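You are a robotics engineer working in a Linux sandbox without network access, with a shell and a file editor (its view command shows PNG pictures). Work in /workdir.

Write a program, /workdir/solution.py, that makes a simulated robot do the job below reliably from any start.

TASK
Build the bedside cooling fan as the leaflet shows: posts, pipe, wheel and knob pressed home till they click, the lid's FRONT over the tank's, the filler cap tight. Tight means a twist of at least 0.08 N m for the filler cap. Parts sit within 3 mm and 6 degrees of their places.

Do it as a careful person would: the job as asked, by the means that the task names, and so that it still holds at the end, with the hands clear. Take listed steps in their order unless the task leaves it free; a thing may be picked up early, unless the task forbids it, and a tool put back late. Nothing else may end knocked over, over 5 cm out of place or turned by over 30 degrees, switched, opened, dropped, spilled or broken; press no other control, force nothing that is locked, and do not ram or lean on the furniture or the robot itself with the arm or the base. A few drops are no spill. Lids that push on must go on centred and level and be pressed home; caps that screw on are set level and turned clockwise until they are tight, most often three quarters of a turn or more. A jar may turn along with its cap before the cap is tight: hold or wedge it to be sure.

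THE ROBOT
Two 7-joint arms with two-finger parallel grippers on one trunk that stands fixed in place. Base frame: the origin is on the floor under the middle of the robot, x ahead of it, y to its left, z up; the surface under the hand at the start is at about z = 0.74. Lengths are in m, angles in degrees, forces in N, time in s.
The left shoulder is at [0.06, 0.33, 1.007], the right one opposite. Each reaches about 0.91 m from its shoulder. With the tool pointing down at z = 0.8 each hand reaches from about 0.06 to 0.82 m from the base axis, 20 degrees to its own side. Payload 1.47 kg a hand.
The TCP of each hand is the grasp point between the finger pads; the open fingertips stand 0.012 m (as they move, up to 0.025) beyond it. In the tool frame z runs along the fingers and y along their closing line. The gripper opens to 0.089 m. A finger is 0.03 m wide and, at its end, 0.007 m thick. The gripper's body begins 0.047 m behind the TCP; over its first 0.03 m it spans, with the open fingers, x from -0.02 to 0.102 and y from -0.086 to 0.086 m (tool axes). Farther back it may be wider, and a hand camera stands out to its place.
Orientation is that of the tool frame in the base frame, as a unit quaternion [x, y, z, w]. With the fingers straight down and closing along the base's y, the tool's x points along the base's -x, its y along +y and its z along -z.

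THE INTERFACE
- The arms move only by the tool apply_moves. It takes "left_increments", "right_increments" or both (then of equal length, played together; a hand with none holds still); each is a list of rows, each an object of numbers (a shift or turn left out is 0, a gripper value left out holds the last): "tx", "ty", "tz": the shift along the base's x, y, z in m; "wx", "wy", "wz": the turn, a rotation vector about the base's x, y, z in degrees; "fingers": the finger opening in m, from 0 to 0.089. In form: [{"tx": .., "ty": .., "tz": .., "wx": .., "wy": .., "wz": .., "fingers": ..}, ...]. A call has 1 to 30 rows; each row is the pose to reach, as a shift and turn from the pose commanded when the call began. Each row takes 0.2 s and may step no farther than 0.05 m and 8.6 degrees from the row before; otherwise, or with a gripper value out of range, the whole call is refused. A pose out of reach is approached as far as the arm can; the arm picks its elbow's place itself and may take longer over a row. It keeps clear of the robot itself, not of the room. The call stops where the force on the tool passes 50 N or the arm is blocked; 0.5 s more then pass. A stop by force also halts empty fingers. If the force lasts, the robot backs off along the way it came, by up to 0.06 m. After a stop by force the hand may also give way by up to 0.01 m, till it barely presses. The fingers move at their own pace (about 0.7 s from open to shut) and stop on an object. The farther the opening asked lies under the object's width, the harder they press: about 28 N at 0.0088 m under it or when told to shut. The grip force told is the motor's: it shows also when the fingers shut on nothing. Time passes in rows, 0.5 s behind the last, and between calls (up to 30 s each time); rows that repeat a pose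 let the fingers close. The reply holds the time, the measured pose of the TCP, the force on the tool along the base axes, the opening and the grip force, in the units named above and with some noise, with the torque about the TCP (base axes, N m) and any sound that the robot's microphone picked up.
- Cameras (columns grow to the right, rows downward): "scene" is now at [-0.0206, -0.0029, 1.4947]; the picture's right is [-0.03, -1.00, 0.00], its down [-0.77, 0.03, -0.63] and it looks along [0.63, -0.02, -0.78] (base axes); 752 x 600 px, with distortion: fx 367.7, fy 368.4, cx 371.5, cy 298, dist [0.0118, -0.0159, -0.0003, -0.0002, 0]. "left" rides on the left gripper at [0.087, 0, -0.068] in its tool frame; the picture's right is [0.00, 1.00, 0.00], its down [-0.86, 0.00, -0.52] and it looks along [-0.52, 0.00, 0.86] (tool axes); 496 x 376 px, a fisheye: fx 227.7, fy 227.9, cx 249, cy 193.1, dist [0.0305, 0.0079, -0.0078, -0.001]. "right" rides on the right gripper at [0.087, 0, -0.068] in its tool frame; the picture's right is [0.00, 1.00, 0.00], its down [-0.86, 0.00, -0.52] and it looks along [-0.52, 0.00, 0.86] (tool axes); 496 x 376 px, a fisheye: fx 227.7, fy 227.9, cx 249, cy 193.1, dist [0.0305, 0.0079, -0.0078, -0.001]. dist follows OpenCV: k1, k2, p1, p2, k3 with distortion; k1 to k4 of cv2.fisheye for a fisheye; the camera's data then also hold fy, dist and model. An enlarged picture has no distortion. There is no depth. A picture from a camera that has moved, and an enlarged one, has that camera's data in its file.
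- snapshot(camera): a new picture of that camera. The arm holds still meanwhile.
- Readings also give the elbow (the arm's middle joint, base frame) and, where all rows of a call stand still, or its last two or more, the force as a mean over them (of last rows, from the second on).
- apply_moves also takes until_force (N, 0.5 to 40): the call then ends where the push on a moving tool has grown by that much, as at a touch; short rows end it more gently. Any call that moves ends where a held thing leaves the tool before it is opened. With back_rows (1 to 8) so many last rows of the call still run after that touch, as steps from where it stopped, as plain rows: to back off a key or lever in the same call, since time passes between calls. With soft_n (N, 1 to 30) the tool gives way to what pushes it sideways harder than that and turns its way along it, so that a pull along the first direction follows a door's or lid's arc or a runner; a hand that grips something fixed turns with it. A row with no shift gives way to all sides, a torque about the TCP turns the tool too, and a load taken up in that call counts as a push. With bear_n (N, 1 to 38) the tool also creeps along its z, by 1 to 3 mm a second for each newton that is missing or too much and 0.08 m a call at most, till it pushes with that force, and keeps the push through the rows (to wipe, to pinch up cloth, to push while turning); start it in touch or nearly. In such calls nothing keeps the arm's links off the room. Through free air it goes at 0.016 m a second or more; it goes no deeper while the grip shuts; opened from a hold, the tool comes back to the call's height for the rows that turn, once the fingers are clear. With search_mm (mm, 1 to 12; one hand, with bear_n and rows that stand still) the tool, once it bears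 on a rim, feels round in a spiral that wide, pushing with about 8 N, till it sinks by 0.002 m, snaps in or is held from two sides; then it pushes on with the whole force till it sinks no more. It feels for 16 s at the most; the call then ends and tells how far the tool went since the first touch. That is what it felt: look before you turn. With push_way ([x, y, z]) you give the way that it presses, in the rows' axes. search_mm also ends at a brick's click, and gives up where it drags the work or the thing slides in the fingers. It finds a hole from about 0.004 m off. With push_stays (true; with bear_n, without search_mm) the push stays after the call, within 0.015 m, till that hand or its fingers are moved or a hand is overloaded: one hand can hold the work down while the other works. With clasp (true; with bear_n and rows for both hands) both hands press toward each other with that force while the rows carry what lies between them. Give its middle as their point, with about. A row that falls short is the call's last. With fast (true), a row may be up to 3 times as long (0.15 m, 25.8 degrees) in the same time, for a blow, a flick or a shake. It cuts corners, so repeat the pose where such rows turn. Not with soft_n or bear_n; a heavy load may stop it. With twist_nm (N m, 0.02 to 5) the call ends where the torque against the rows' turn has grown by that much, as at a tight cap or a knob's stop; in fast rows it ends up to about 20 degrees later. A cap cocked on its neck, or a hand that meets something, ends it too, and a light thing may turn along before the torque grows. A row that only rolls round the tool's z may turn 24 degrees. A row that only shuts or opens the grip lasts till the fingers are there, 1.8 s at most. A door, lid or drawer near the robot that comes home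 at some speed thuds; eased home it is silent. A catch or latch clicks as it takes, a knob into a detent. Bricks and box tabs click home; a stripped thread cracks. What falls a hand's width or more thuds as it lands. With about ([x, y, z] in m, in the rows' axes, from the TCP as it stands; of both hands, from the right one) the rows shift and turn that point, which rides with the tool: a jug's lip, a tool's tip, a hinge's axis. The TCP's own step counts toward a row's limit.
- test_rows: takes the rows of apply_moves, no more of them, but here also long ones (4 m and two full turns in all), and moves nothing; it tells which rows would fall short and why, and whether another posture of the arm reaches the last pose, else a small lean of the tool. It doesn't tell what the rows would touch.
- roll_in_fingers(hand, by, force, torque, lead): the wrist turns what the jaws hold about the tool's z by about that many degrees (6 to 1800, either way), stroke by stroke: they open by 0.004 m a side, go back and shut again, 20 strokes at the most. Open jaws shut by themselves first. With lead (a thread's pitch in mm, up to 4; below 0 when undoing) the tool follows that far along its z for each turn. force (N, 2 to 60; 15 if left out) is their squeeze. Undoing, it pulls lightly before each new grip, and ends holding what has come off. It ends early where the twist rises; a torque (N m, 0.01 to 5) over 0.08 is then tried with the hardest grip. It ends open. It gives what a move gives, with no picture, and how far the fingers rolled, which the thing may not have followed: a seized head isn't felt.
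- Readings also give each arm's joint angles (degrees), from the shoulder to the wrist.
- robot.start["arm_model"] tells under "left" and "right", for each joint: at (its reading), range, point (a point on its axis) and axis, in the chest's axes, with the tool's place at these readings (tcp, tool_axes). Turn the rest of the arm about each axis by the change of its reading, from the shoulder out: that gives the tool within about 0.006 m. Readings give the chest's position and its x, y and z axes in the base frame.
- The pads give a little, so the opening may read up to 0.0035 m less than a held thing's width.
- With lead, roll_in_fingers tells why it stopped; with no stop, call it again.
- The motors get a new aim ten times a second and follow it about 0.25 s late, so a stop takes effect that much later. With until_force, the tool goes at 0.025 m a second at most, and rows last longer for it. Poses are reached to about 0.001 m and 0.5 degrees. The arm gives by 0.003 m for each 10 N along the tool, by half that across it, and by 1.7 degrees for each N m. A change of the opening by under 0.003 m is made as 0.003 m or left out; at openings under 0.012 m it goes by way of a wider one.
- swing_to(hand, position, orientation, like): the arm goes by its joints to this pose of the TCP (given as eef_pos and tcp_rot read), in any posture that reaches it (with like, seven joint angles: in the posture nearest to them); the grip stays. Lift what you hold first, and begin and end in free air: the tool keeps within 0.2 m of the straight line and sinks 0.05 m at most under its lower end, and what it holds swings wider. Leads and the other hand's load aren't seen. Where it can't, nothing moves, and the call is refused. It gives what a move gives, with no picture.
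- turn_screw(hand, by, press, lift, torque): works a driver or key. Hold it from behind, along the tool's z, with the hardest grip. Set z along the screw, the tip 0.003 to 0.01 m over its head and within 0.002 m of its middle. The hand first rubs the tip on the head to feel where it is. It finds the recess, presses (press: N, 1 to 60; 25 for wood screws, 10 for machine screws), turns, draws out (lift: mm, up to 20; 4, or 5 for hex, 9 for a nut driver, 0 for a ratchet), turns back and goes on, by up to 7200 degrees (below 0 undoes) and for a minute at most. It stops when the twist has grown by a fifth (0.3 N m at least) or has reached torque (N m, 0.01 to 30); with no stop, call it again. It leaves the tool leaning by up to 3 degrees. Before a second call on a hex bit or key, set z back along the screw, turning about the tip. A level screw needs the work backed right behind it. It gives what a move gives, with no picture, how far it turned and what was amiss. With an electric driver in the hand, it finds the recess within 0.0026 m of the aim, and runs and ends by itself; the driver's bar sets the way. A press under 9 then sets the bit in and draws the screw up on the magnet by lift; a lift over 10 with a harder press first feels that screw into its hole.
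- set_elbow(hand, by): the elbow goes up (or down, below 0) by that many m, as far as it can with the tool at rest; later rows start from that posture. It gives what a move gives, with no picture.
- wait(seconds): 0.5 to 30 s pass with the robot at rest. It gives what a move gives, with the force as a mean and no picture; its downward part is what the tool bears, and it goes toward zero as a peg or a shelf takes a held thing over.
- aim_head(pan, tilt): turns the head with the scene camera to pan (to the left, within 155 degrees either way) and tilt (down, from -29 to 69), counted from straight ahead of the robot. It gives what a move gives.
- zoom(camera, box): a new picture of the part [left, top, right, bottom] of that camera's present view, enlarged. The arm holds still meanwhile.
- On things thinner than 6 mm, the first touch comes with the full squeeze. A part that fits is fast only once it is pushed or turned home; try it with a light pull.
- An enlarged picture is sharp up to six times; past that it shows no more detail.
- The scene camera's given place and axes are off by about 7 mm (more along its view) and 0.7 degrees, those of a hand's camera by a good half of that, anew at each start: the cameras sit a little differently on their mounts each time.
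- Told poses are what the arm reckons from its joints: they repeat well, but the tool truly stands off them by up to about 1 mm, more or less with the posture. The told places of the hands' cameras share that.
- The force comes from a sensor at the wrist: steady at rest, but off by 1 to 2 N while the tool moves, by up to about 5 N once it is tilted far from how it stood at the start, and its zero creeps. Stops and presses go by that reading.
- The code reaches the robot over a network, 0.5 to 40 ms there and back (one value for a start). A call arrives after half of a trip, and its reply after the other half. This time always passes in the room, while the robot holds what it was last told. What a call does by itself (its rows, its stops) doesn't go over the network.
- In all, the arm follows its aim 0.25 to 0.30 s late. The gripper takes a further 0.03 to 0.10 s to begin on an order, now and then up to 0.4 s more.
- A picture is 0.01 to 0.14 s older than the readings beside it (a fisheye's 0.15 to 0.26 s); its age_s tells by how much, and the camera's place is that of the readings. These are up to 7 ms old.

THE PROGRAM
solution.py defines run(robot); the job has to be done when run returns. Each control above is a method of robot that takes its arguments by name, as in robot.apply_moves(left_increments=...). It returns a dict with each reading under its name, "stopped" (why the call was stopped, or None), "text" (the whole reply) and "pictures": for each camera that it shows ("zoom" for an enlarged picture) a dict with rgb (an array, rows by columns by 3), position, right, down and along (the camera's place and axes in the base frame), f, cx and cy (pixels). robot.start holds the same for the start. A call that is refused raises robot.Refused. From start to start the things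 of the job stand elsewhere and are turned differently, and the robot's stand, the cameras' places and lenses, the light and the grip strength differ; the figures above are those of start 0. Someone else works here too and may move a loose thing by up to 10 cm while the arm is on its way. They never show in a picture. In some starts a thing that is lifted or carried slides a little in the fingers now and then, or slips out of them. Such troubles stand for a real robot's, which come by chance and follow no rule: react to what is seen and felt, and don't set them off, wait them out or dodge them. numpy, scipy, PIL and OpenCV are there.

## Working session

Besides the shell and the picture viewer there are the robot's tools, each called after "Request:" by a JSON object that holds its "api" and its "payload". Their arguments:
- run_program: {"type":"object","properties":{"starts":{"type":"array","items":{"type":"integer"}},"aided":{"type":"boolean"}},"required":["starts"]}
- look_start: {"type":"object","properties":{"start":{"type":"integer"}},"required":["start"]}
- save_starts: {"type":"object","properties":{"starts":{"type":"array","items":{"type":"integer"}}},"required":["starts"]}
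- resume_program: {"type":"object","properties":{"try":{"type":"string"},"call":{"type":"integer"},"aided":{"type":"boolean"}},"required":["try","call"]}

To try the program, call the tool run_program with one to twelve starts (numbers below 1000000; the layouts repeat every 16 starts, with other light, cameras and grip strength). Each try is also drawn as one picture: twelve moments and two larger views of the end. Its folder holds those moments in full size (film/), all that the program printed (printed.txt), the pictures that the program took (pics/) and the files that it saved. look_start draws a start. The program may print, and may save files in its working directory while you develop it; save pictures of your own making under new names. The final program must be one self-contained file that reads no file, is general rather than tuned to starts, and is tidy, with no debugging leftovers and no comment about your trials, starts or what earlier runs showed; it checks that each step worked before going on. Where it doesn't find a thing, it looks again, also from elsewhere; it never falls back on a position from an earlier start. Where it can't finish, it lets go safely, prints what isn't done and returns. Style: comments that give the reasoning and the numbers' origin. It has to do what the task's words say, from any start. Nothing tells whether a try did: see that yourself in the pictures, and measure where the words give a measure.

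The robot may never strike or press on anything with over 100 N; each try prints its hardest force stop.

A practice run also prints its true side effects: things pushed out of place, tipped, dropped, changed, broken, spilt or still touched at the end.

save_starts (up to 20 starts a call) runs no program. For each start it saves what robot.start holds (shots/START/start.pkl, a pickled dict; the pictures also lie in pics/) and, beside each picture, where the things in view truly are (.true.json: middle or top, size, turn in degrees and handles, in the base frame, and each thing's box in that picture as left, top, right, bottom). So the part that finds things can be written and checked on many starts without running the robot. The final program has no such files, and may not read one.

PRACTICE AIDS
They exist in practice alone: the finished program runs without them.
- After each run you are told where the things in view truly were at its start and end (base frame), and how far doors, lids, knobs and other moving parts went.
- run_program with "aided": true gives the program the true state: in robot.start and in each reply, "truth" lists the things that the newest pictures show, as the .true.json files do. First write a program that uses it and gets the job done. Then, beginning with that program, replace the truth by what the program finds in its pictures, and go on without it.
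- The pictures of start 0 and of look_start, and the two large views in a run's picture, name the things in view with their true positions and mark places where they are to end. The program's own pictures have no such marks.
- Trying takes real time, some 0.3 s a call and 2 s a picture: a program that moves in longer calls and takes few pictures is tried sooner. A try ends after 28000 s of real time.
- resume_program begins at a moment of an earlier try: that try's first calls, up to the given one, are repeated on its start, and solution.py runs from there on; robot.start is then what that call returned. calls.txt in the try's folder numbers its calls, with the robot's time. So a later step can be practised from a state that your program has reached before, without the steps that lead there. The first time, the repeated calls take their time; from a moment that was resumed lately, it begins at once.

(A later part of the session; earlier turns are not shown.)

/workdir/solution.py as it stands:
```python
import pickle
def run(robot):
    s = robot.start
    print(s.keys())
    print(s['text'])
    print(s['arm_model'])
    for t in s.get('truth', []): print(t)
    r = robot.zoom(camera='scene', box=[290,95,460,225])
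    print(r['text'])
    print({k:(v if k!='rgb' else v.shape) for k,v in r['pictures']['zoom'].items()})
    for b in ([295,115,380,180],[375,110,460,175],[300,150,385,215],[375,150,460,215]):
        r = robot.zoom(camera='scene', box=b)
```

View /workdir/tmp/lay0.png

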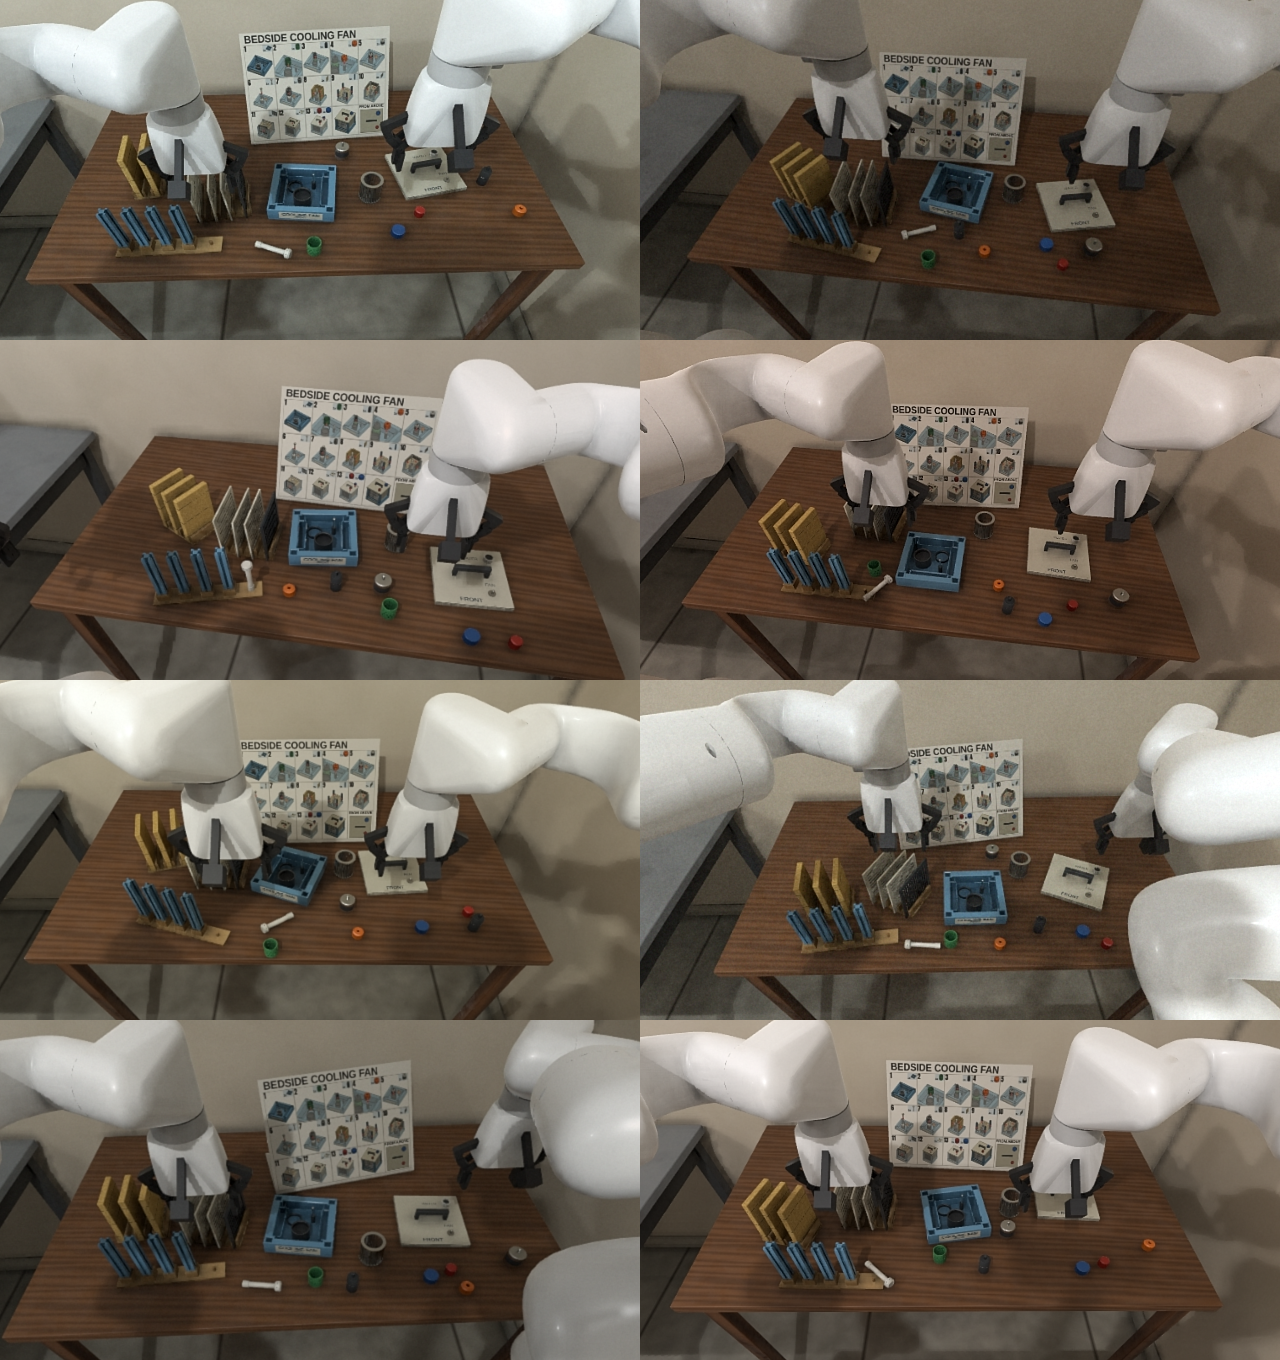

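View /workdir/tmp/lay1.png

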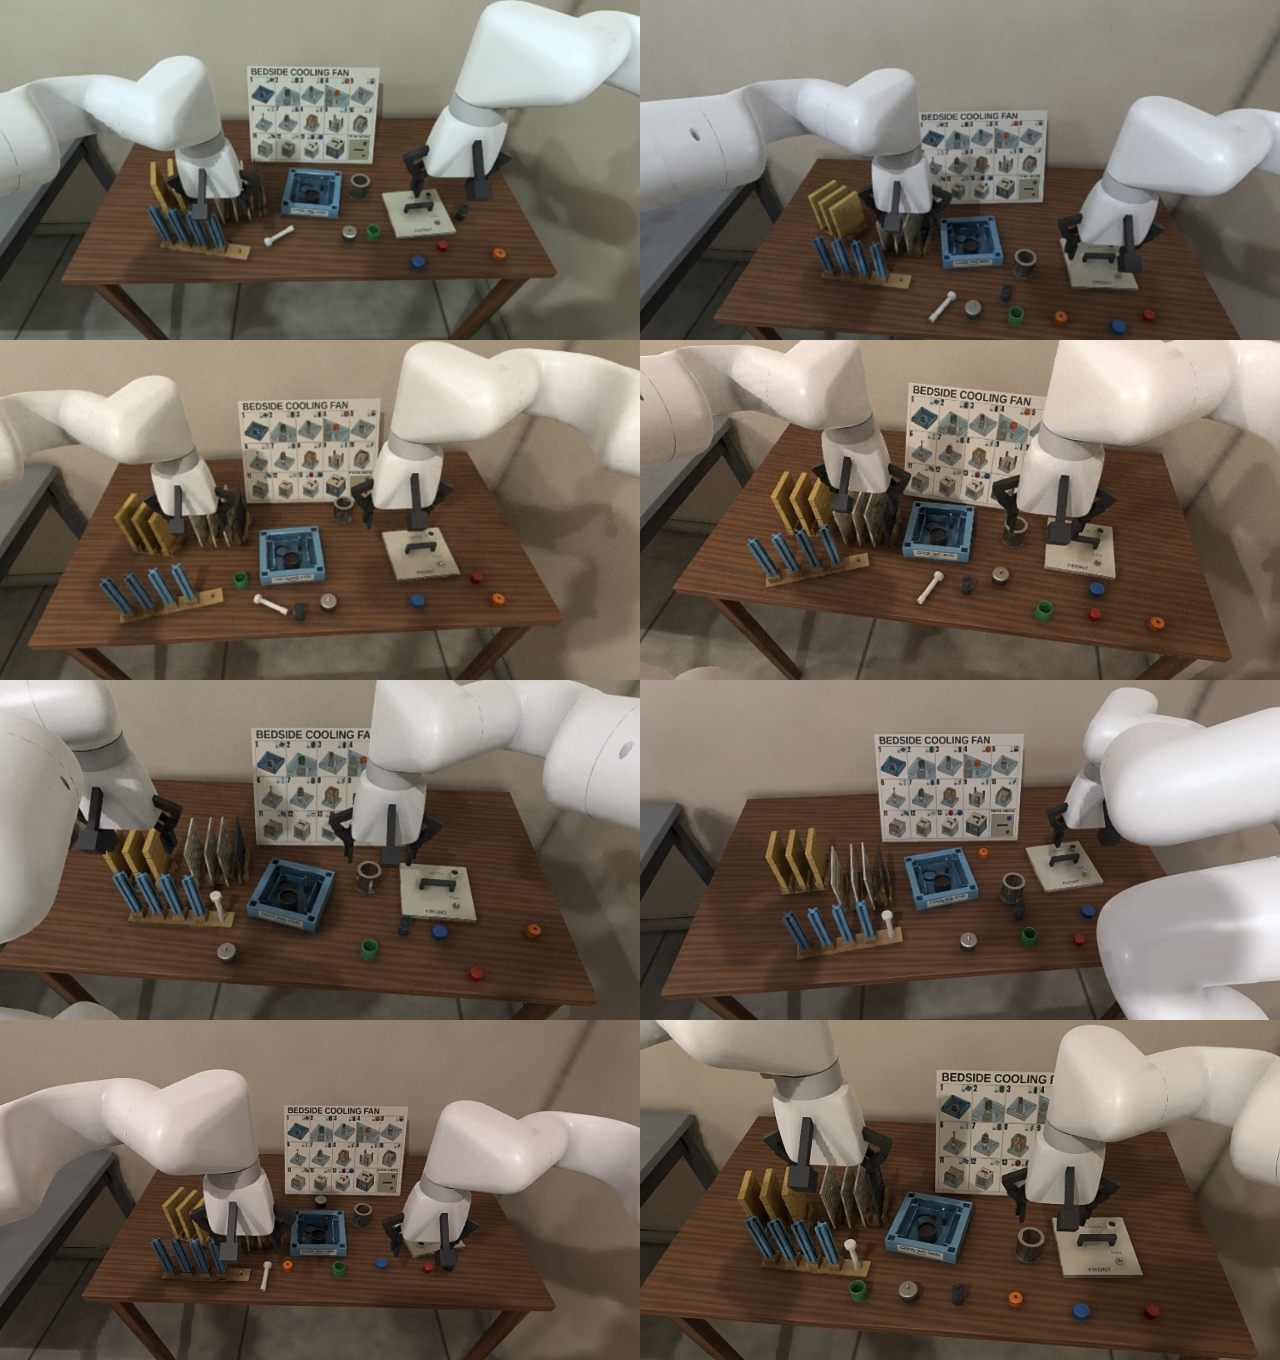

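```bash
cd /workdir; mkdir -p dev; cat > dev/base0.py <<'EOF'
import pickle, time
import numpy as np, cv2
from scipy.spatial.transform import Rotation as Rot
np.set_printoptions(precision=4, suppress=True, linewidth=200)
DOWN = np.diag([-1.0, 1.0, -1.0])
def rz(d): return Rot.from_euler('z', d, degrees=True).as_matrix()
def ry(d): return Rot.from_euler('y', d, degrees=True).as_matrix()
def rx(d): return Rot.from_euler('x', d, degrees=True).as_matrix()
class B:
    def __init__(s, robot):
        s.robot = robot; s.r = robot.start; s.log=[]
    def call(s, name, **k):
        r = getattr(s.robot, name)(**k)
        if 'left_eef_pos' in r: s.r = r
        return r
    def pos(s, h): return np.array(s.r[h+'_eef_pos'])
    def rot(s, h): return Rot.from_quat(s.r[h+'_tcp_rot']).as_matrix()
    def rows(s, h, rows, **k):
        out=[]
        for t,w,f in rows:
            d=dict(tx=float(t[0]),ty=float(t[1]),tz=float(t[2]),wx=float(w[0]),wy=float(w[1]),wz=float(w[2]))
            if f is not None: d['fingers']=float(f)
            out.append(d)
        return s.call('apply_moves', **{h+'_increments':out}, **k)
    def go(s, h, p=None, R=None, f=None, step=0.04, **k):
        p0, R0 = s.pos(h), s.rot(h)
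        d = np.zeros(3) if p is None else np.array(p)-p0
        w = np.zeros(3) if R is None else Rot.from_matrix(R@R0.T).as_rotvec(degrees=True)
        n = int(max(1, np.ceil(np.linalg.norm(d)/step), np.ceil(np.linalg.norm(w)/8)))
        n=min(n,30)
        return s.rows(h, [(d*i/n, w*i/n, f) for i in range(1,n+1)], **k)
    def look(s, h, target, dist, yaw=0, pitch=0, half=0.1, full=False):
        """camera axis through target"""
        R = rz(yaw)@DOWN@ry(pitch)
        along = R@np.array([-0.517,0,0.856])
        p = np.array(target)-along*dist-R@np.array([0.087,0,-0.068])
        r=s.go(h,p,R)
        print('look',h,p,s.pos(h)-p,r['stopped'],r[h+'_joint angles'], list(r['pictures']))
        a = 228*np.arctan(half/dist)
        z=s.call('zoom',camera=h,box=[int(249-a*1.32),int(193-a),int(249+a*1.32),int(193+a)])
        s.log.append(dict(hand=h,p=s.pos(h),R=s.rot(h),pic=z['pictures']['zoom'],truth=z.get('truth')))
        return z
EOF
cat > dev/e1.py <<'EOF'
def run(robot):
    b=B(robot)
    t=time.time()
    r=b.go('right',[0.35,-0.45,1.08],DOWN)
    print(r['text']); print(r.keys(), list(r['pictures']))
    T=[0.646,0.006,0.78]
    z=b.look('left',T,0.27,0,31,0.11); print(z['text'], z.keys())
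    print({k:(v if k!='rgb' else v.shape) for k,v in z['pictures']['zoom'].items()})
    b.look('left',T,0.25,0,0,0.11)
    b.look('left',T,0.25,90,0,0.11)
    b.look('left',[0.58,0.08,0.80],0.15,0,20,0.035)
    b.go('left',[0.5,0.1,1.05],DOWN)
    b.look('left',[0.49,0.35,0.85],0.27,0,10,0.11)
    b.look('left',[0.63,0.22,0.83],0.27,0,10,0.11)
    b.look('left',[0.70,0.40,0.83],0.27,0,10,0.11)
    b.look('right',[0.723,-0.336,0.76],0.27,0,10,0.12)
    b.look('right',[0.643,-0.172,0.77],0.2,0,10,0.05)
    b.look('right',[0.68,-0.485,0.77],0.2,0,-10,0.04)
    b.look('right',[0.568,-0.545,0.75],0.2,0,-10,0.04)
    b.go('right',[0.5,-0.3,0.95],DOWN)
    b.look('right',[0.472,-0.017,0.758],0.2,0,-10,0.04)
    b.look('right',[0.473,0.08,0.75],0.2,0,10,0.05)
    pickle.dump(b.log,open('log.pkl','wb'))
    names={}
    for l in b.log:
        for t in l['truth'] or []: names[(t['name'],tuple(t['centre']))]=t
    for t in names.values(): print(t)
EOF
cat dev/base0.py dev/e1.py > solution.py
```

```text
(no output)
```

Request:
{"api": "run_program", "payload": {"starts": [0], "aided": true}}

```text
start 0: the program ran to its end; ended at 34 s after 29 calls; force stops 0; side effects: none; picture: runs/003_start0/film.png
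truly, at the start (base frame, m): fan tank middle [0.646, 0.006, 0.771], turned -95.0 degrees; pump basket middle [0.472, -0.017, 0.758], turned -48.0 degrees; water pump middle [0.68, -0.485, 0.771], turned -41.0 degrees; level float middle [0.568, -0.545, 0.751], turned -110.0 degrees; fan motor middle [0.801, -0.109, 0.767], turned 15.0 degrees; straw pad middle [0.695, 0.447, 0.815], turned 8.0 degrees; straw pad middle [0.701, 0.401, 0.815], turned 8.0 degrees; straw pad middle [0.707, 0.356, 0.815], turned 8.0 degrees; louvred side panel middle [0.622, 0.276, 0.805], turned 8.0 degrees; louvred side panel middle [0.627, 0.234, 0.805], turned 8.0 degrees; louvred side panel middle [0.632, 0.2, 0.805], turned 8.0 degrees; front grille middle [0.636, 0.163, 0.805], turned 8.0 degrees; fan lid middle [0.723, -0.336, 0.762], turned -79.0 degrees; sprinkler pipe middle [0.473, 0.08, 0.75], turned 66.0 degrees; blower wheel middle [0.643, -0.172, 0.771], turned 57.0 degrees; corner post middle [0.49, 0.431, 0.817], turned -88.0 degrees
truly, at the end (base frame, m): fan tank middle [0.6, 0.032, 0.771], turned -90.0 degrees; pump basket middle [0.472, -0.017, 0.758], turned -48.0 degrees; water pump middle [0.68, -0.485, 0.771], turned -41.0 degrees; level float middle [0.568, -0.545, 0.751], turned -110.0 degrees; fan motor middle [0.801, -0.109, 0.767], turned 15.0 degrees; straw pad middle [0.695, 0.447, 0.815], turned 8.0 degrees; straw pad middle [0.701, 0.401, 0.815], turned 8.0 degrees; straw pad middle [0.707, 0.356, 0.815], turned 8.0 degrees; louvred side panel middle [0.622, 0.276, 0.805], turned 8.0 degrees; louvred side panel middle [0.627, 0.234, 0.805], turned 8.0 degrees; louvred side panel middle [0.632, 0.2, 0.805], turned 8.0 degrees; front grille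 middle [0.636, 0.163, 0.805], turned 8.0 degrees; fan lid middle [0.723, -0.336, 0.762], turned -79.0 degrees; sprinkler pipe middle [0.473, 0.08, 0.75], turned 66.0 degrees; blower wheel middle [0.643, -0.172, 0.771], turned 57.0 degrees; corner post middle [0.49, 0.431, 0.817], turned -88.0 degrees
771], 'size': [0.168, 0.168, 0.062], 'yaw': -95.0, 'tilt': 0, 'foot_top_z': [0.74, 0.802]}
{'name': 'pump basket', 'centre': [0.472, -0.017, 0.758], 'size': [0.034, 0.034, 0.036], 'yaw': -48.0, 'tilt': 0, 'foot_top_z': [0.74, 0.776]}
{'name': 'water pump', 'centre': [0.68, -0.485, 0.771], 'size': [0.027, 0.027, 0.062], 'yaw': -41.0, 'tilt': 0, 'foot_top_z': [0.74, 0.802]}
{'name': 'level float', 'centre': [0.568, -0.545, 0.751], 'size': [0.028, 0.027, 0.022], 'yaw': -110.0, 'tilt': 0, 'foot_top_z': [0.74, 0.762]}
{'name': 'fan motor', 'centre': [0.801, -0.109, 0.767], 'size': [0.04, 0.04, 0.053], 'yaw': 15.0, 'tilt': 0, 'foot_top_z': [0.74, 0.793]}
{'name': 'straw pad', 'centre': [0.695, 0.447, 0.815], 'size': [0.096, 0.015, 0.138], 'yaw': 8.0, 'tilt': 0, 'foot_top_z': [0.746, 0.884]}
{'name': 'straw pad', 'centre': [0.701, 0.401, 0.815], 'size': [0.096, 0.015, 0.138], 'yaw': 8.0, 'tilt': 0, 'foot_top_z': [0.746, 0.884]}
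{'name': 'straw pad', 'centre': [0.707, 0.356, 0.815], 'size': [0.096, 0.015, 0.138], 'yaw': 8.0, 'tilt': 0, 'foot_top_z': [0.746, 0.884]}
{'name': 'louvred side panel', 'centre': [0.622, 0.276, 0.805], 'size': [0.132, 0.004, 0.119], 'yaw': 8.0, 'tilt': 2, 'foot_top_z': [0.746, 0.865]}
{'name': 'louvred side panel', 'centre': [0.627, 0.234, 0.805], 'size': [0.132, 0.004, 0.119], 'yaw': 8.0, 'tilt': 2, 'foot_top_z': [0.746, 0.865]}
{'name': 'louvred side panel', 'centre': [0.632, 0.2, 0.805], 'size': [0.132, 0.004, 0.119], 'yaw': 8.0, 'tilt': 2, 'foot_top_z': [0.746, 0.865]}
{'name': 'front grille', 'centre': [0.636, 0.163, 0.805], 'size': [0.132, 0.004, 0.119], 'yaw': 8.0, 'tilt': 2, 'foot_top_z': [0.746, 0.865]}
{'name': 'fan lid', 'centre': [0.723, -0.336, 0.762], 'size': [0.172, 0.172, 0.044], 'yaw': -79.0, 'tilt': 0, 'foot_top_z': [0.74, 0.784]}
{'name': 'sprinkler pipe', 'centre': [0.473, 0.08, 0.75], 'size': [0.024, 0.024, 0.091], 'yaw': 66.0, 'tilt': 87, 'foot_top_z': [0.736, 0.765]}
{'name': 'blower wheel', 'centre': [0.643, -0.172, 0.771], 'size': [0.058, 0.058, 0.063], 'yaw': 57.0, 'tilt': 0, 'foot_top_z': [0.74, 0.803]}
{'name': 'corner post', 'centre': [0.49, 0.431, 0.817], 'size': [0.02, 0.02, 0.138], 'yaw': -88.0, 'tilt': 0, 'foot_top_z': [0.748, 0.886]}
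{'name': 'fan tank', 'centre': [0.645, 0.007, 0.771], 'size': [0.168, 0.168, 0.062], 'yaw': -95.0, 'tilt': 0, 'foot_top_z': [0.74, 0.802]}
{'name': 'fan tank', 'centre': [0.6, 0.032, 0.771], 'size': [0.168, 0.168, 0.062], 'yaw': -90.0, 'tilt': 0, 'foot_top_z': [0.74, 0.802]}
```

```bash
cd /workdir; d=$(ls -d runs/* | tail -1); ls $d $d/pics | head -100; head -60 $d/printed.txt | cut -c1-400; cat $d/calls.txt | head -40
```

```text
runs/003_start0:
calls.txt
film
film.png
log.pkl
pics
printed.txt
solution.py

runs/003_start0/pics:
000_left.json
000_left.png
000_right.json
000_right.png
000_scene.json
000_scene.png
003_zoom.json
003_zoom.png
006_zoom.json
006_zoom.png
008_zoom.json
008_zoom.png
011_zoom.json
011_zoom.png
014_zoom.json
014_zoom.png
017_zoom.json
017_zoom.png
019_zoom.json
019_zoom.png
022_zoom.json
022_zoom.png
024_zoom.json
024_zoom.png
026_zoom.json
026_zoom.png
029_zoom.json
029_zoom.png
032_zoom.json
032_zoom.png
035_zoom.json
035_zoom.png
clock: 2.0
left_eef_pos: [0.429, 0.1733, 1.0242]
left_tcp_rot: [0.0, 1.0, 0.0, 0.0]
left_contact_force: [0.5, 0.5, -0.1]
left_wrist_torque: [-0.06, 0.08, 0.01]
left_width: 0.0888
left_grasp_force: 0.0
left_joint angles: [39.2, -15.4, -14.4, 123.0, -4.0, 72.0, -153.4]
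left_elbow: [0.0461, 0.3578, 1.303]
right_eef_pos: [0.3495, -0.4495, 1.0797]
right_tcp_rot: [-0.001, 1.0, 0.002, 0.0]
right_contact_force: [0.0, 0.2, 0.3]
right_wrist_torque: [-0.03, 0.0, 0.0]
right_width: 0.0888
right_grasp_force: 0.1
right_joint angles: [58.3, -60.7, -44.1, 123.9, -38.6, 104.2, -158.3]
right_elbow: [-0.0332, -0.5511, 1.1831]
right joints allow a turn about the tool's z of: [360.0, -60.0]
chest position: [-0.0001, 0.0002, 1.007]
chest axes: [[1.0, -0.0001, 0.0], [0.0001, 1.0, -0.0002], [0.0, 0.0002, 1.0]]
head pan, tilt: [-2.0, 50.8]
dict_keys(['stopped', 'text', 'clock', 'left_eef_pos', 'left_tcp_rot', 'left_contact_force', 'left_wrist_torque', 'left_width', 'left_grasp_force', 'left_joint angles', 'left_elbow', 'right_eef_pos', 'right_tcp_rot', 'right_contact_force', 'right_wrist_torque', 'right_width', 'right_grasp_force', 'right_joint angles', 'right_elbow', "right joints allow a turn about the tool's z of", 'chest positio
look left [0.6849 0.006  0.9469] [-0.0855  0.0558  0.0253] None [24.9, 60.8, -10.5, 21.5, 17.2, 117.2, -156.7] []
1.86 times; it has an f, cx and cy of its own dict_keys(['stopped', 'text', '1.86 times; it has an f, cx and cy of its own', 'truth', 'pictures'])
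{'position': array([0.5428, 0.0611, 1.0652]), 'right': array([0.0023, 1.    , 0.0026]), 'down': array([ 0.9831, -0.0027,  0.1829]), 'along': array([ 0.1829,  0.0021, -0.9831]), 'f': 423.1, 'cx': 249.1, 'cy': 249.2, 'age_s': 0.253, 'rgb': (496, 496, 3)}
look left [0.6038 0.006  0.926 ] [0.001  0.0012 0.0008] None [41.5, 35.3, -15.7, 75.6, 9.9, 70.3, -154.6] []
look left [ 0.646  -0.0363  0.926 ] [-0.0013 -0.0013 -0.0012] None [42.2, 54.7, -24.5, 44.6, 20.0, 83.7, -65.0] []
look left [0.6095 0.08   0.8535] [ 0.0009 -0.0002  0.0004] None [27.3, 51.5, -10.7, 58.0, 14.6, 90.1, -163.3] []
look left [0.4665 0.35   1.0198] [-0.0005 -0.0007 -0.0011] None [58.4, -10.4, -56.5, 112.8, -8.2, 83.2, -175.5] []
look left [0.6065 0.22   0.9998] [-0.0006  0.0012  0.0025] None [151.0, -38.6, -118.8, 74.6, -28.7, 94.2, -151.2] []
look left [0.6765 0.4    0.9998] [-0.0001  0.0005  0.    ] None [155.4, -53.4, -128.8, 41.1, -37.9, 106.8, -173.2] []
look right [ 0.6995 -0.336   0.9298] [ 0.0001 -0.0003 -0.0002] None [156.3, -62.4, -115.7, 45.8, -50.4, 102.2, -162.9] []
look right [ 0.6448 -0.172   0.8745] [-0.0006  0.0003 -0.0002] None [156.5, -60.4, -111.8, 71.6, -48.4, 89.0, -141.3] []
look right [ 0.6459 -0.485   0.8688] [0.0002 0.     0.0005] None [109.1, -55.4, -105.5, 98.4, -59.5, 63.1, -161.5] []
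look right [ 0.5339 -0.545   0.8488] [ 0.0001  0.0002 -0.0006] None [83.0, -52.4, -98.5, 119.4, -61.5, 56.6, -166.0] []
look right [ 0.4379 -0.017   0.8568] [-0.001   0.0002  0.    ] None [152.7, -26.0, -107.4, 126.0, -44.9, 47.2, -106.7] []
look right [0.4748 0.08   0.8545] [0.0008 0.0004 0.    ] None [175.5, -62.6, -105.5, 84.3, -51.0, 82.1, -108.1] []
{'name': 'fan tank', 'centre': [0.646, 0.006, 0.771], 'size': [0.168, 0.168, 0.062], 'yaw': -95.0, 'tilt': 0, 'foot_top_z': [0.74, 0.802]}
{'name': 'pump basket', 'centre': [0.472, -0.017, 0.758], 'size': [0.034, 0.034, 0.036], 'yaw': -48.0, 'tilt': 0, 'foot_top_z': [0.74, 0.776]}
{'name': 'water pump', 'centre': [0.68, -0.485, 0.771], 'size': [0.027, 0.027, 0.062], 'yaw': -41.0, 'tilt': 0, 'foot_top_z': [0.74, 0.802]}
{'name': 'level float', 'centre': [0.568, -0.545, 0.751], 'size': [0.028, 0.027, 0.022], 'yaw': -110.0, 'tilt': 0, 'foot_top_z': [0.74, 0.762]}
{'name': 'fan motor', 'centre': [0.801, -0.109, 0.767], 'size': [0.04, 0.04, 0.053], 'yaw': 15.0, 'tilt': 0, 'foot_top_z': [0.74, 0.793]}
{'name': 'straw pad', 'centre': [0.695, 0.447, 0.815], 'size': [0.096, 0.015, 0.138], 'yaw': 8.0, 'tilt': 0, 'foot_top_z': [0.746, 0.884]}
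{'name': 'straw pad', 'centre': [0.701, 0.401, 0.815], 'size': [0.096, 0.015, 0.138], 'yaw': 8.0, 'tilt': 0, 'foot_top_z': [0.746, 0.884]}
{'name': 'straw pad', 'centre': [0.707, 0.356, 0.815], 'size': [0.096, 0.015, 0.138], 'yaw': 8.0, 'tilt': 0, 'foot_top_z': [0.746, 0.884]}
{'name': 'louvred side panel', 'centre': [0.622, 0.276, 0.805], 'size': [0.132, 0.004, 0.119], 'yaw': 8.0, 'tilt': 2, 'foot_top_z': [0.746, 0.865]}
{'name': 'louvred side panel', 'centre': [0.627, 0.234, 0.805], 'size': [0.132, 0.004, 0.119], 'yaw': 8.0, 'tilt': 2, 'foot_top_z': [0.746, 0.865]}
{'name': 'louvred side panel', 'centre': [0.632, 0.2, 0.805], 'size': [0.132, 0.004, 0.119], 'yaw': 8.0, 'tilt': 2, 'foot_top_z': [0.746, 0.865]}
{'name': 'front grille', 'centre': [0.636, 0.163, 0.805], 'size': [0.132, 0.004, 0.119], 'yaw': 8.0, 'tilt': 2, 'foot_top_z': [0.746, 0.865]}
{'name': 'fan lid', 'centre': [0.723, -0.336, 0.762], 'size': [0.172, 0.172, 0.044], 'yaw': -79.0, 'tilt': 0, 'foot_top_z': [0.74, 0.784]}
{'name': 'sprinkler pipe', 'centre': [0.473, 0.08, 0.75], 'size': [0.024, 0.024, 0.091], 'yaw': 66.0, 'tilt': 87, 'foot_top_z': [0.736, 0.765]}
{'name': 'blower wheel', 'centre': [0.643, -0.172, 0.771], 'size': [0.058, 0.058, 0.063], 'yaw': 57.0, 'tilt': 0, 'foot_top_z': [0.74, 0.803]}
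{'name': 'corner post', 'centre': [0.49, 0.431, 0.817], 'size': [0.02, 0.02, 0.138], 'yaw': -88.0, 'tilt': 0, 'foot_top_z': [0.748, 0.886]}
{'name': 'fan tank', 'centre': [0.645, 0.007, 0.771], 'size': [0.168, 0.168, 0.062], 'yaw': -95.0, 'tilt': 0, 'foot_top_z': [0.74, 0.802]}
{'name': 'fan tank', 'centre': [0.6, 0.032, 0.771], 'size': [0.168, 0.168, 0.062], 'yaw': -90.0, 'tilt': 0, 'foot_top_z': [0.74, 0.802]}
1 2.0 s apply_moves
2 4.1 s apply_moves
3 4.1 s zoom
4 5.3 s apply_moves
5 5.3 s zoom
6 8.3 s apply_moves
7 8.3 s zoom
8 11.2 s apply_moves
9 11.2 s zoom
10 13.7 s apply_moves
11 15.7 s apply_moves
12 15.7 s zoom
13 18.4 s apply_moves
14 18.4 s zoom
15 20.1 s apply_moves
16 20.1 s zoom
17 23.4 s apply_moves
18 23.4 s zoom
19 25.1 s apply_moves
20 25.1 s zoom
21 27.2 s apply_moves
22 27.2 s zoom
23 28.6 s apply_moves
24 28.6 s zoom
25 30.5 s apply_moves
26 32.8 s apply_moves
27 32.8 s zoom
28 34.1 s apply_moves
29 34.1 s zoom
```

```bash
cd /workdir; cat > tools/mont.py <<'EOF'
import sys, cv2, numpy as np
# mont.py out cols cellw files...
out, cols, w = sys.argv[1], int(sys.argv[2]), int(sys.argv[3])
ims=[]
for f in sys.argv[4:]:
    im=cv2.imread(f); s=w/im.shape[1]
    im=cv2.resize(im,None,fx=s,fy=s,interpolation=cv2.INTER_AREA if s<1 else cv2.INTER_CUBIC)
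    cv2.putText(im,f.split('/')[-1][:-4],(3,14),0,0.45,(0,255,255),1); ims.append(im)
h=max(i.shape[0] for i in ims); rows=(len(ims)+cols-1)//cols
M=np.zeros((rows*h,cols*w,3),np.uint8)
for k,i in enumerate(ims): M[k//cols*h:k//cols*h+i.shape[0],k%cols*w:k%cols*w+min(w,i.shape[1])]=i[:,:w]
cv2.imwrite(out,M)
EOF
d=runs/003_start0/pics; python3 tools/mont.py tmp/a.png 3 496 $d/00[368]_zoom.png $d/01[147]_zoom.png;  python3 tools/mont.py tmp/b.png 3 496 $d/019_zoom.png $d/02*_zoom.png $d/03*_zoom.png
```

```text
(no output)
```

View /workdir/tmp/a.png

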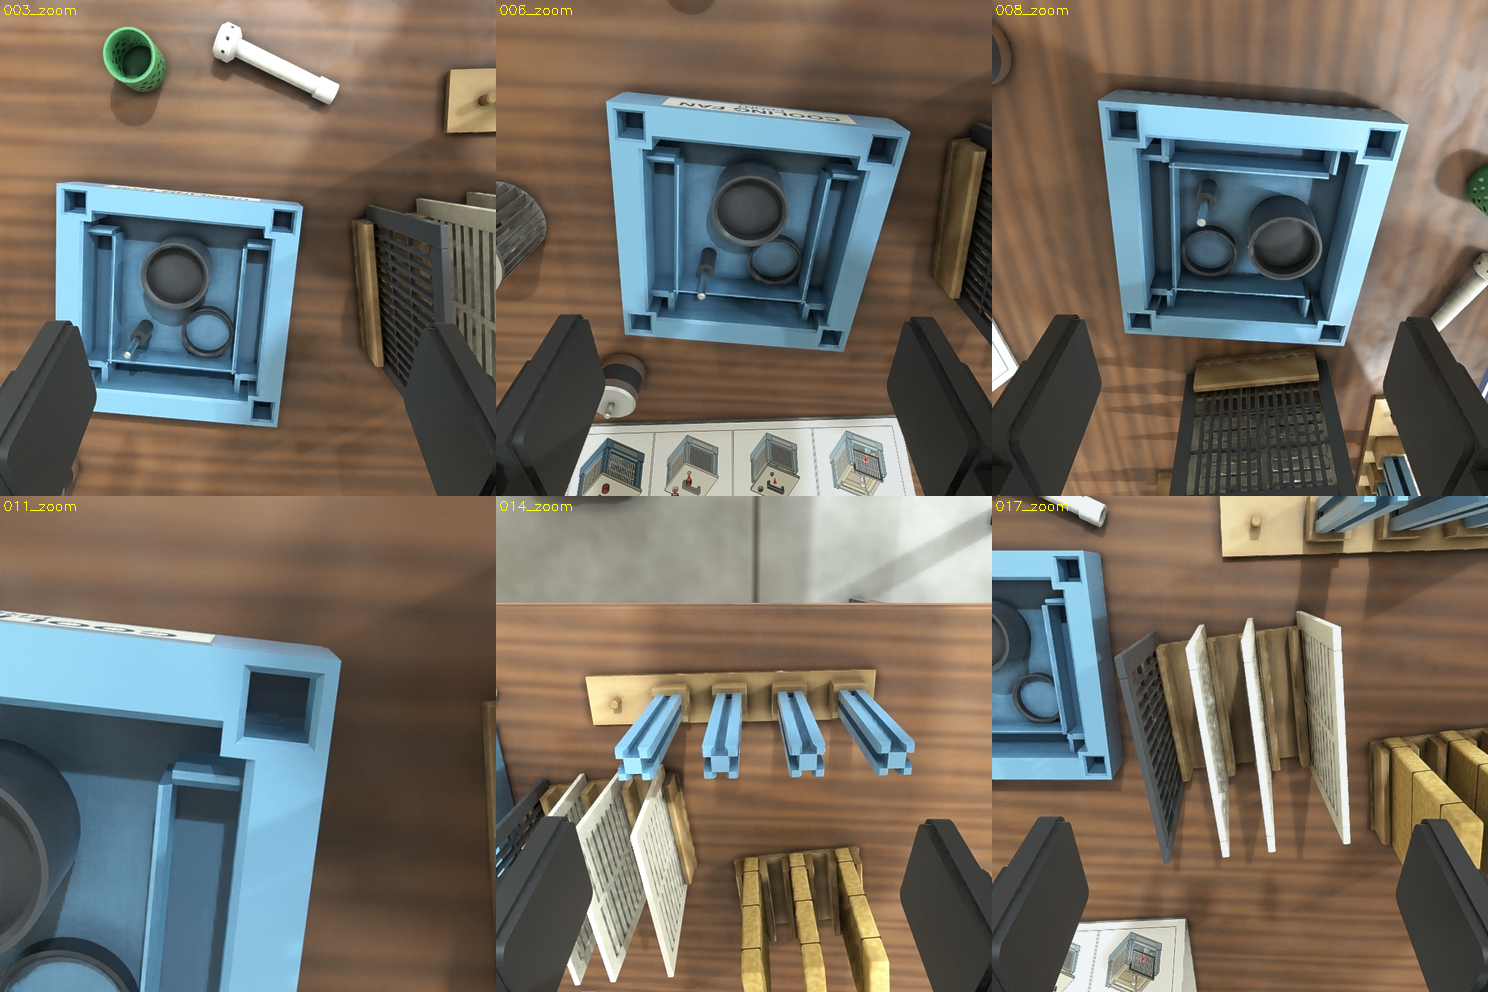

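View /workdir/tmp/b.png

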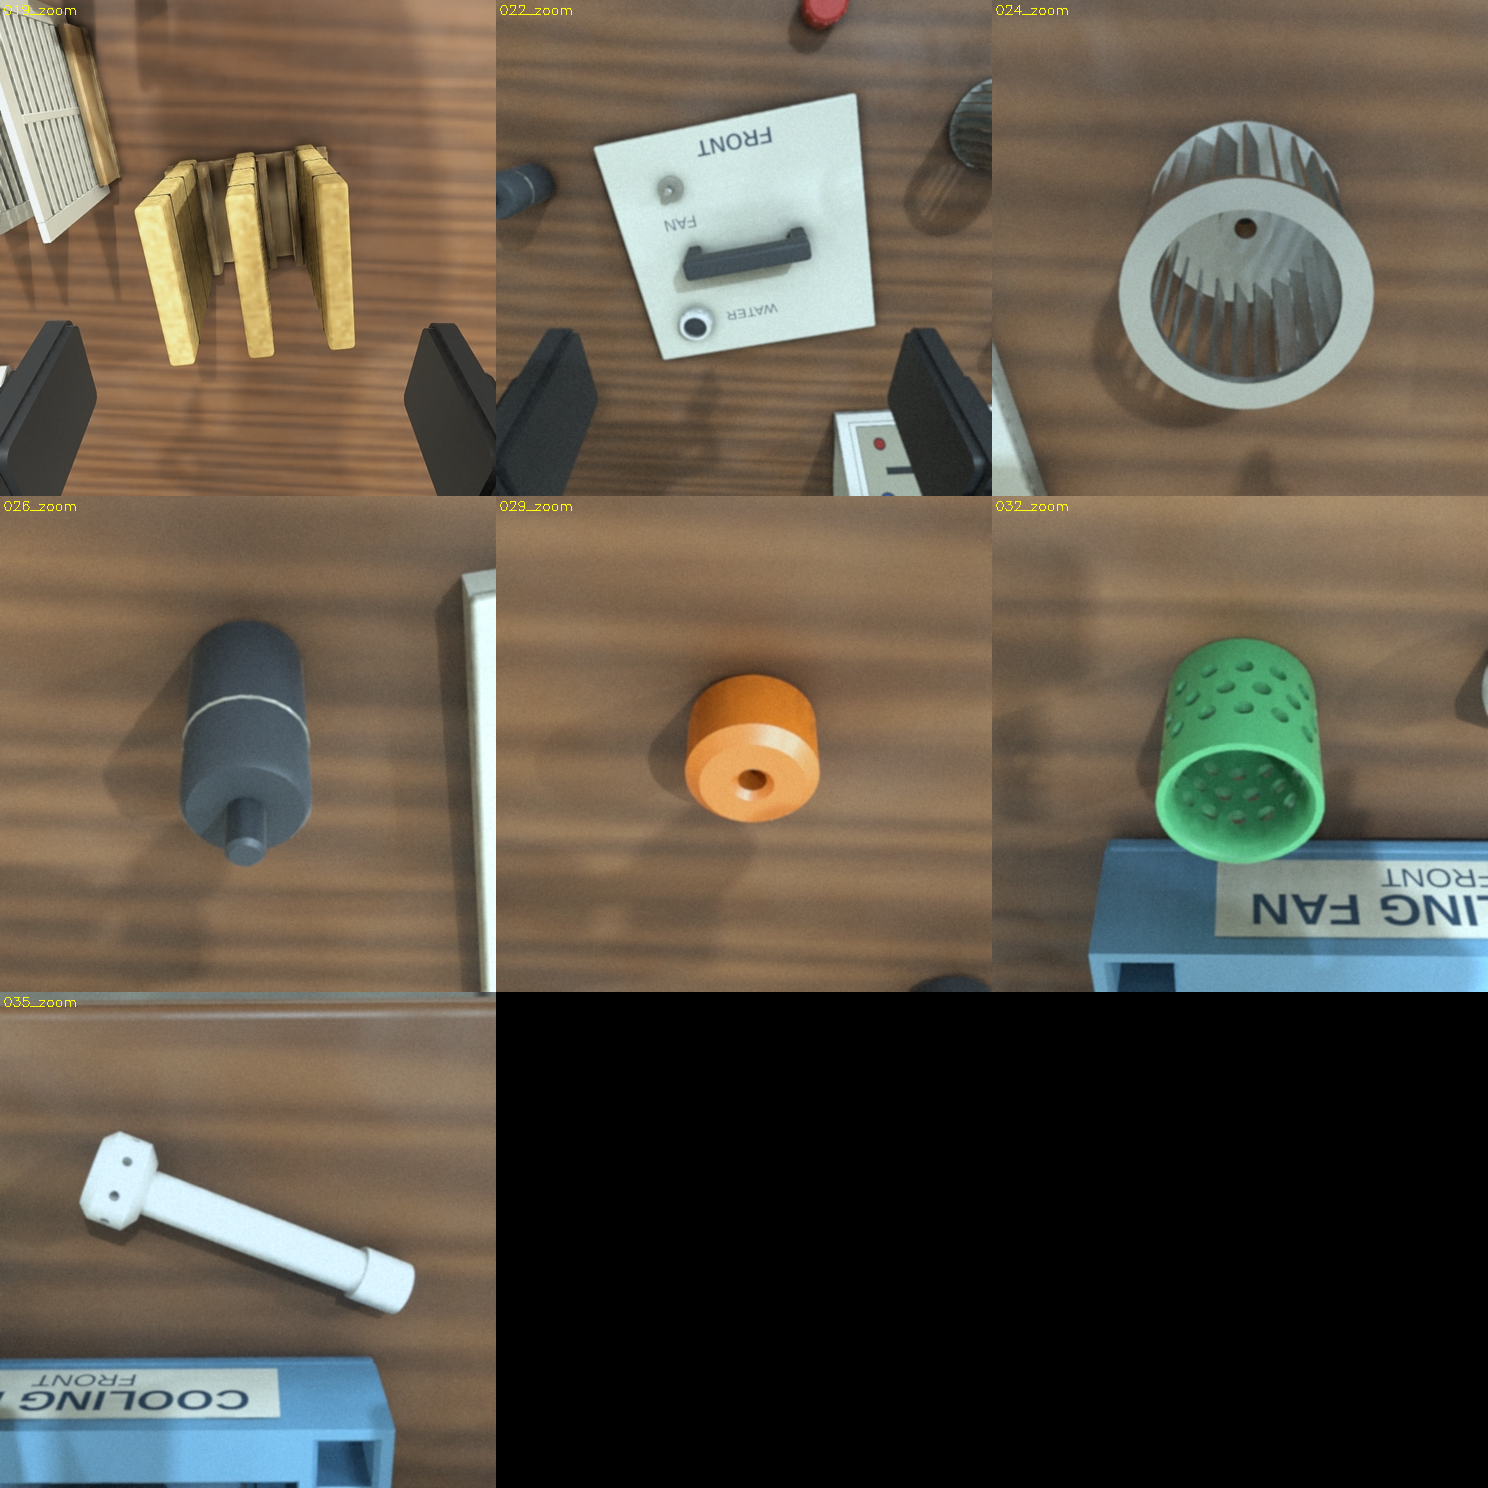

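```bash
cd /workdir
cat > tools/kin0.py <<'EOF'
import pickle, numpy as np
from scipy.spatial.transform import Rotation as Rot
np.set_printoptions(precision=4, suppress=True, linewidth=200)
for s in (0,5,13):
  d=pickle.load(open(f'shots/{s}/start.pkl','rb'))
  for h in ('left','right'):
    m=d['arm_model'][h]
    P=np.array(m['point']);A=np.array(m['axis']);t=np.array(m['tcp']);R=np.array(m['tool_axes']).T
    for j in range(7):
        Q=Rot.from_rotvec(A[j]/np.linalg.norm(A[j])*np.radians(-m['at'][j])).as_matrix()
        P[j+1:]=(P[j+1:]-P[j])@Q.T+P[j];A[j+1:]=A[j+1:]@Q.T;t=Q@(t-P[j])+P[j];R=Q@R
    print(s,h,m['at'])
    if s==0: print(np.hstack([P,A]),t,R)
for s in range(16):
  d=pickle.load(open(f'shots/{s}/start.pkl','rb'))
  o=[]
  for h in ('left','right'):
    p=d['pictures'][h];R=Rot.from_quat(d[h+'_tcp_rot']).as_matrix()
    o+=[R.T@(p['position']-d[h+'_eef_pos']),R.T@p['along'],p['f'],p['rgb'].shape[:2]]
  p=d['pictures']['scene']
  print(s,*o,p['position'],p['f'],p['rgb'].shape)
EOF
python3 tools/kin0.py; sed -n 22p runs/003_start0/printed.txt
```

```text
0 left [39.23, -15.45, -14.42, 122.99, -3.99, 72.04, -153.46]
[[ 0.06    0.33    0.      0.      0.     -1.    ]
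 [ 0.06    0.33    0.     -0.      1.      0.    ]
 [ 0.0599  0.33    0.293   0.      0.     -1.    ]
 [ 0.1125  0.33    0.293  -0.0001  1.     -0.    ]
 [ 0.035   0.33    0.6355  0.     -0.     -1.    ]
 [ 0.035   0.33    0.6355 -0.0002  1.     -0.0001]
 [-0.041   0.33    0.7325  0.     -0.     -1.    ]] [-0.0411  0.33    0.8823] [[-1.      0.0003 -0.    ]
 [-0.0003 -1.      0.    ]
 [-0.      0.      1.    ]]
0 right [80.73, -30.72, -46.03, 116.89, -21.57, 85.9, -139.29]
[[ 0.06   -0.33    0.      0.      0.      1.    ]
 [ 0.06   -0.33    0.     -0.0001  0.9999  0.    ]
 [ 0.06   -0.33    0.293  -0.      0.      1.    ]
 [ 0.1125 -0.33    0.293  -0.0001  1.     -0.0001]
 [ 0.035  -0.33    0.6356  0.0001  0.0001  1.    ]
 [ 0.035  -0.33    0.6356 -0.0001  1.      0.    ]
 [-0.041  -0.33    0.7326  0.0002 -0.      1.    ]] [-0.0411 -0.33    0.8824] [[-1.      0.0001  0.0002]
 [-0.0001 -1.     -0.    ]
 [ 0.0002 -0.0001  1.    ]]
5 left [19.68, 0.72, 8.72, 102.81, -0.12, 76.45, -151.59]
5 right [-99.16, -26.67, 80.92, 113.31, 27.58, 73.3, 152.08]
13 left [4.82, 10.56, -44.41, 101.71, 7.68, 70.89, 138.29]
13 right [-93.13, -27.89, 80.77, 113.4, 28.85, 73.75, 157.7]
0 [ 0.086  -0.0005 -0.0665] [-0.5176  0.0002  0.8557] 227.7 (376, 496) [ 0.0869  0.     -0.0682] [-0.5177 -0.0002  0.8556] 227.7 (376, 496) [-0.0206 -0.0029  1.4947] 367.7 (600, 752, 3)
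1 [ 0.0867 -0.0008 -0.0669] [-0.5168 -0.0013  0.8561] 227.7 (376, 496) [ 0.0866  0.0002 -0.0681] [-0.5169 -0.0006  0.856 ] 227.7 (376, 496) [-0.022   0.01    1.4936] 347.2 (600, 752, 3)
2 [ 0.0858 -0.0007 -0.0662] [-0.5169 -0.0009  0.856 ] 227.7 (376, 496) [ 0.0865  0.0002 -0.0674] [-0.5169  0.0003  0.8561] 227.7 (376, 496) [-0.0196  0.0123  1.4973] 401.9 (600, 752, 3)
3 [ 0.0859  0.0006 -0.0666] [-0.5175 -0.0001  0.8557] 227.7 (376, 496) [ 0.0866 -0.0004 -0.0683] [-0.5164  0.0009  0.8563] 227.7 (376, 496) [-0.0209  0.0089  1.495 ] 339.2 (600, 752, 3)
4 [ 0.0871  0.0007 -0.0663] [-0.515   0.001   0.8572] 227.7 (376, 496) [ 0.0861 -0.0002 -0.0683] [-0.5149  0.0005  0.8573] 227.7 (376, 496) [-0.0194  0.0002  1.4964] 353.8 (600, 752, 3)
5 [ 0.0871  0.001  -0.0663] [-0.5185 -0.0006  0.8551] 227.7 (376, 496) [ 0.0863 -0.0004 -0.0681] [-0.5187  0.0005  0.855 ] 227.7 (376, 496) [-0.0208 -0.0022  1.4944] 324.4 (600, 752, 3)
6 [ 0.0859  0.0002 -0.0666] [-0.5174 -0.0015  0.8558] 227.7 (376, 496) [ 0.0866 -0.0003 -0.0681] [-0.5174 -0.0012  0.8557] 227.7 (376, 496) [-0.0205 -0.0037  1.4948] 374.7 (600, 752, 3)
7 [ 0.0871 -0.0004 -0.0667] [-0.5161 -0.0004  0.8566] 227.7 (376, 496) [ 0.0865  0.0001 -0.0679] [-0.5156 -0.0002  0.8568] 227.7 (376, 496) [-0.0207 -0.0011  1.4945] 352.1 (600, 752, 3)
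8 [ 0.0874  0.0003 -0.0665] [-0.5167 -0.0012  0.8561] 227.7 (376, 496) [ 0.0862  0.0001 -0.0682] [-0.5171 -0.0012  0.856 ] 227.7 (376, 496) [-0.0192 -0.0008  1.4967] 327.4 (600, 752, 3)
9 [ 0.0861  0.0008 -0.0665] [-0.5163  0.0012  0.8564] 227.7 (376, 496) [ 0.0866 -0.0004 -0.0683] [-0.5171  0.001   0.856 ] 227.7 (376, 496) [-0.0141  0.0065  1.5052] 328.6 (600, 752, 3)
10 [ 0.0864  0.0005 -0.0667] [-0.5176  0.0001  0.8556] 227.7 (376, 496) [ 0.0864 -0.0001 -0.0679] [-0.5174 -0.0015  0.8559] 227.7 (376, 496) [-0.0207 -0.0045  1.4948] 342.6 (600, 752, 3)
11 [ 0.0859 -0.0008 -0.0667] [-0.5176  0.0009  0.8556] 227.7 (376, 496) [ 0.0868  0.0001 -0.0682] [-0.5176 -0.0002  0.8556] 227.7 (376, 496) [-0.0231  0.0111  1.4924] 363.8 (600, 752, 3)
12 [ 0.086   0.0009 -0.0668] [-0.5179  0.0026  0.8554] 227.7 (376, 496) [ 0.0866 -0.0001 -0.0682] [-0.5179  0.0011  0.8554] 227.7 (376, 496) [-0.0205  0.0057  1.495 ] 384.6 (600, 752, 3)
13 [ 0.0863  0.0008 -0.0665] [-0.5175  0.0007  0.8556] 227.7 (376, 496) [ 0.0864 -0.0003 -0.068 ] [-0.5179  0.0013  0.8554] 227.7 (376, 496) [-0.0211 -0.0063  1.4944] 354.1 (600, 752, 3)
14 [ 0.0869  0.0006 -0.0671] [-0.5163  0.0002  0.8564] 227.7 (376, 496) [ 0.0865 -0.0002 -0.0679] [-0.5166  0.0012  0.8562] 227.7 (376, 496) [-0.0168  0.0011  1.5001] 322.0 (600, 752, 3)
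15 [ 0.0869 -0.0008 -0.0669] [-0.516   0.0015  0.8565] 227.7 (376, 496) [ 0.0865  0.0002 -0.068 ] [-0.5173  0.0012  0.8558] 227.7 (376, 496) [-0.0199  0.0075  1.4961] 404.2 (600, 752, 3)
dict_keys(['stopped', 'text', 'clock', 'left_eef_pos', 'left_tcp_rot', 'left_contact_force', 'left_wrist_torque', 'left_width', 'left_grasp_force', 'left_joint angles', 'left_elbow', 'right_eef_pos', 'right_tcp_rot', 'right_contact_force', 'right_wrist_torque', 'right_width', 'right_grasp_force', 'right_joint angles', 'right_elbow', "right joints allow a turn about the tool's z of", 'chest position', 'chest axes', 'head pan, tilt', 'truth', 'pictures']) []
```

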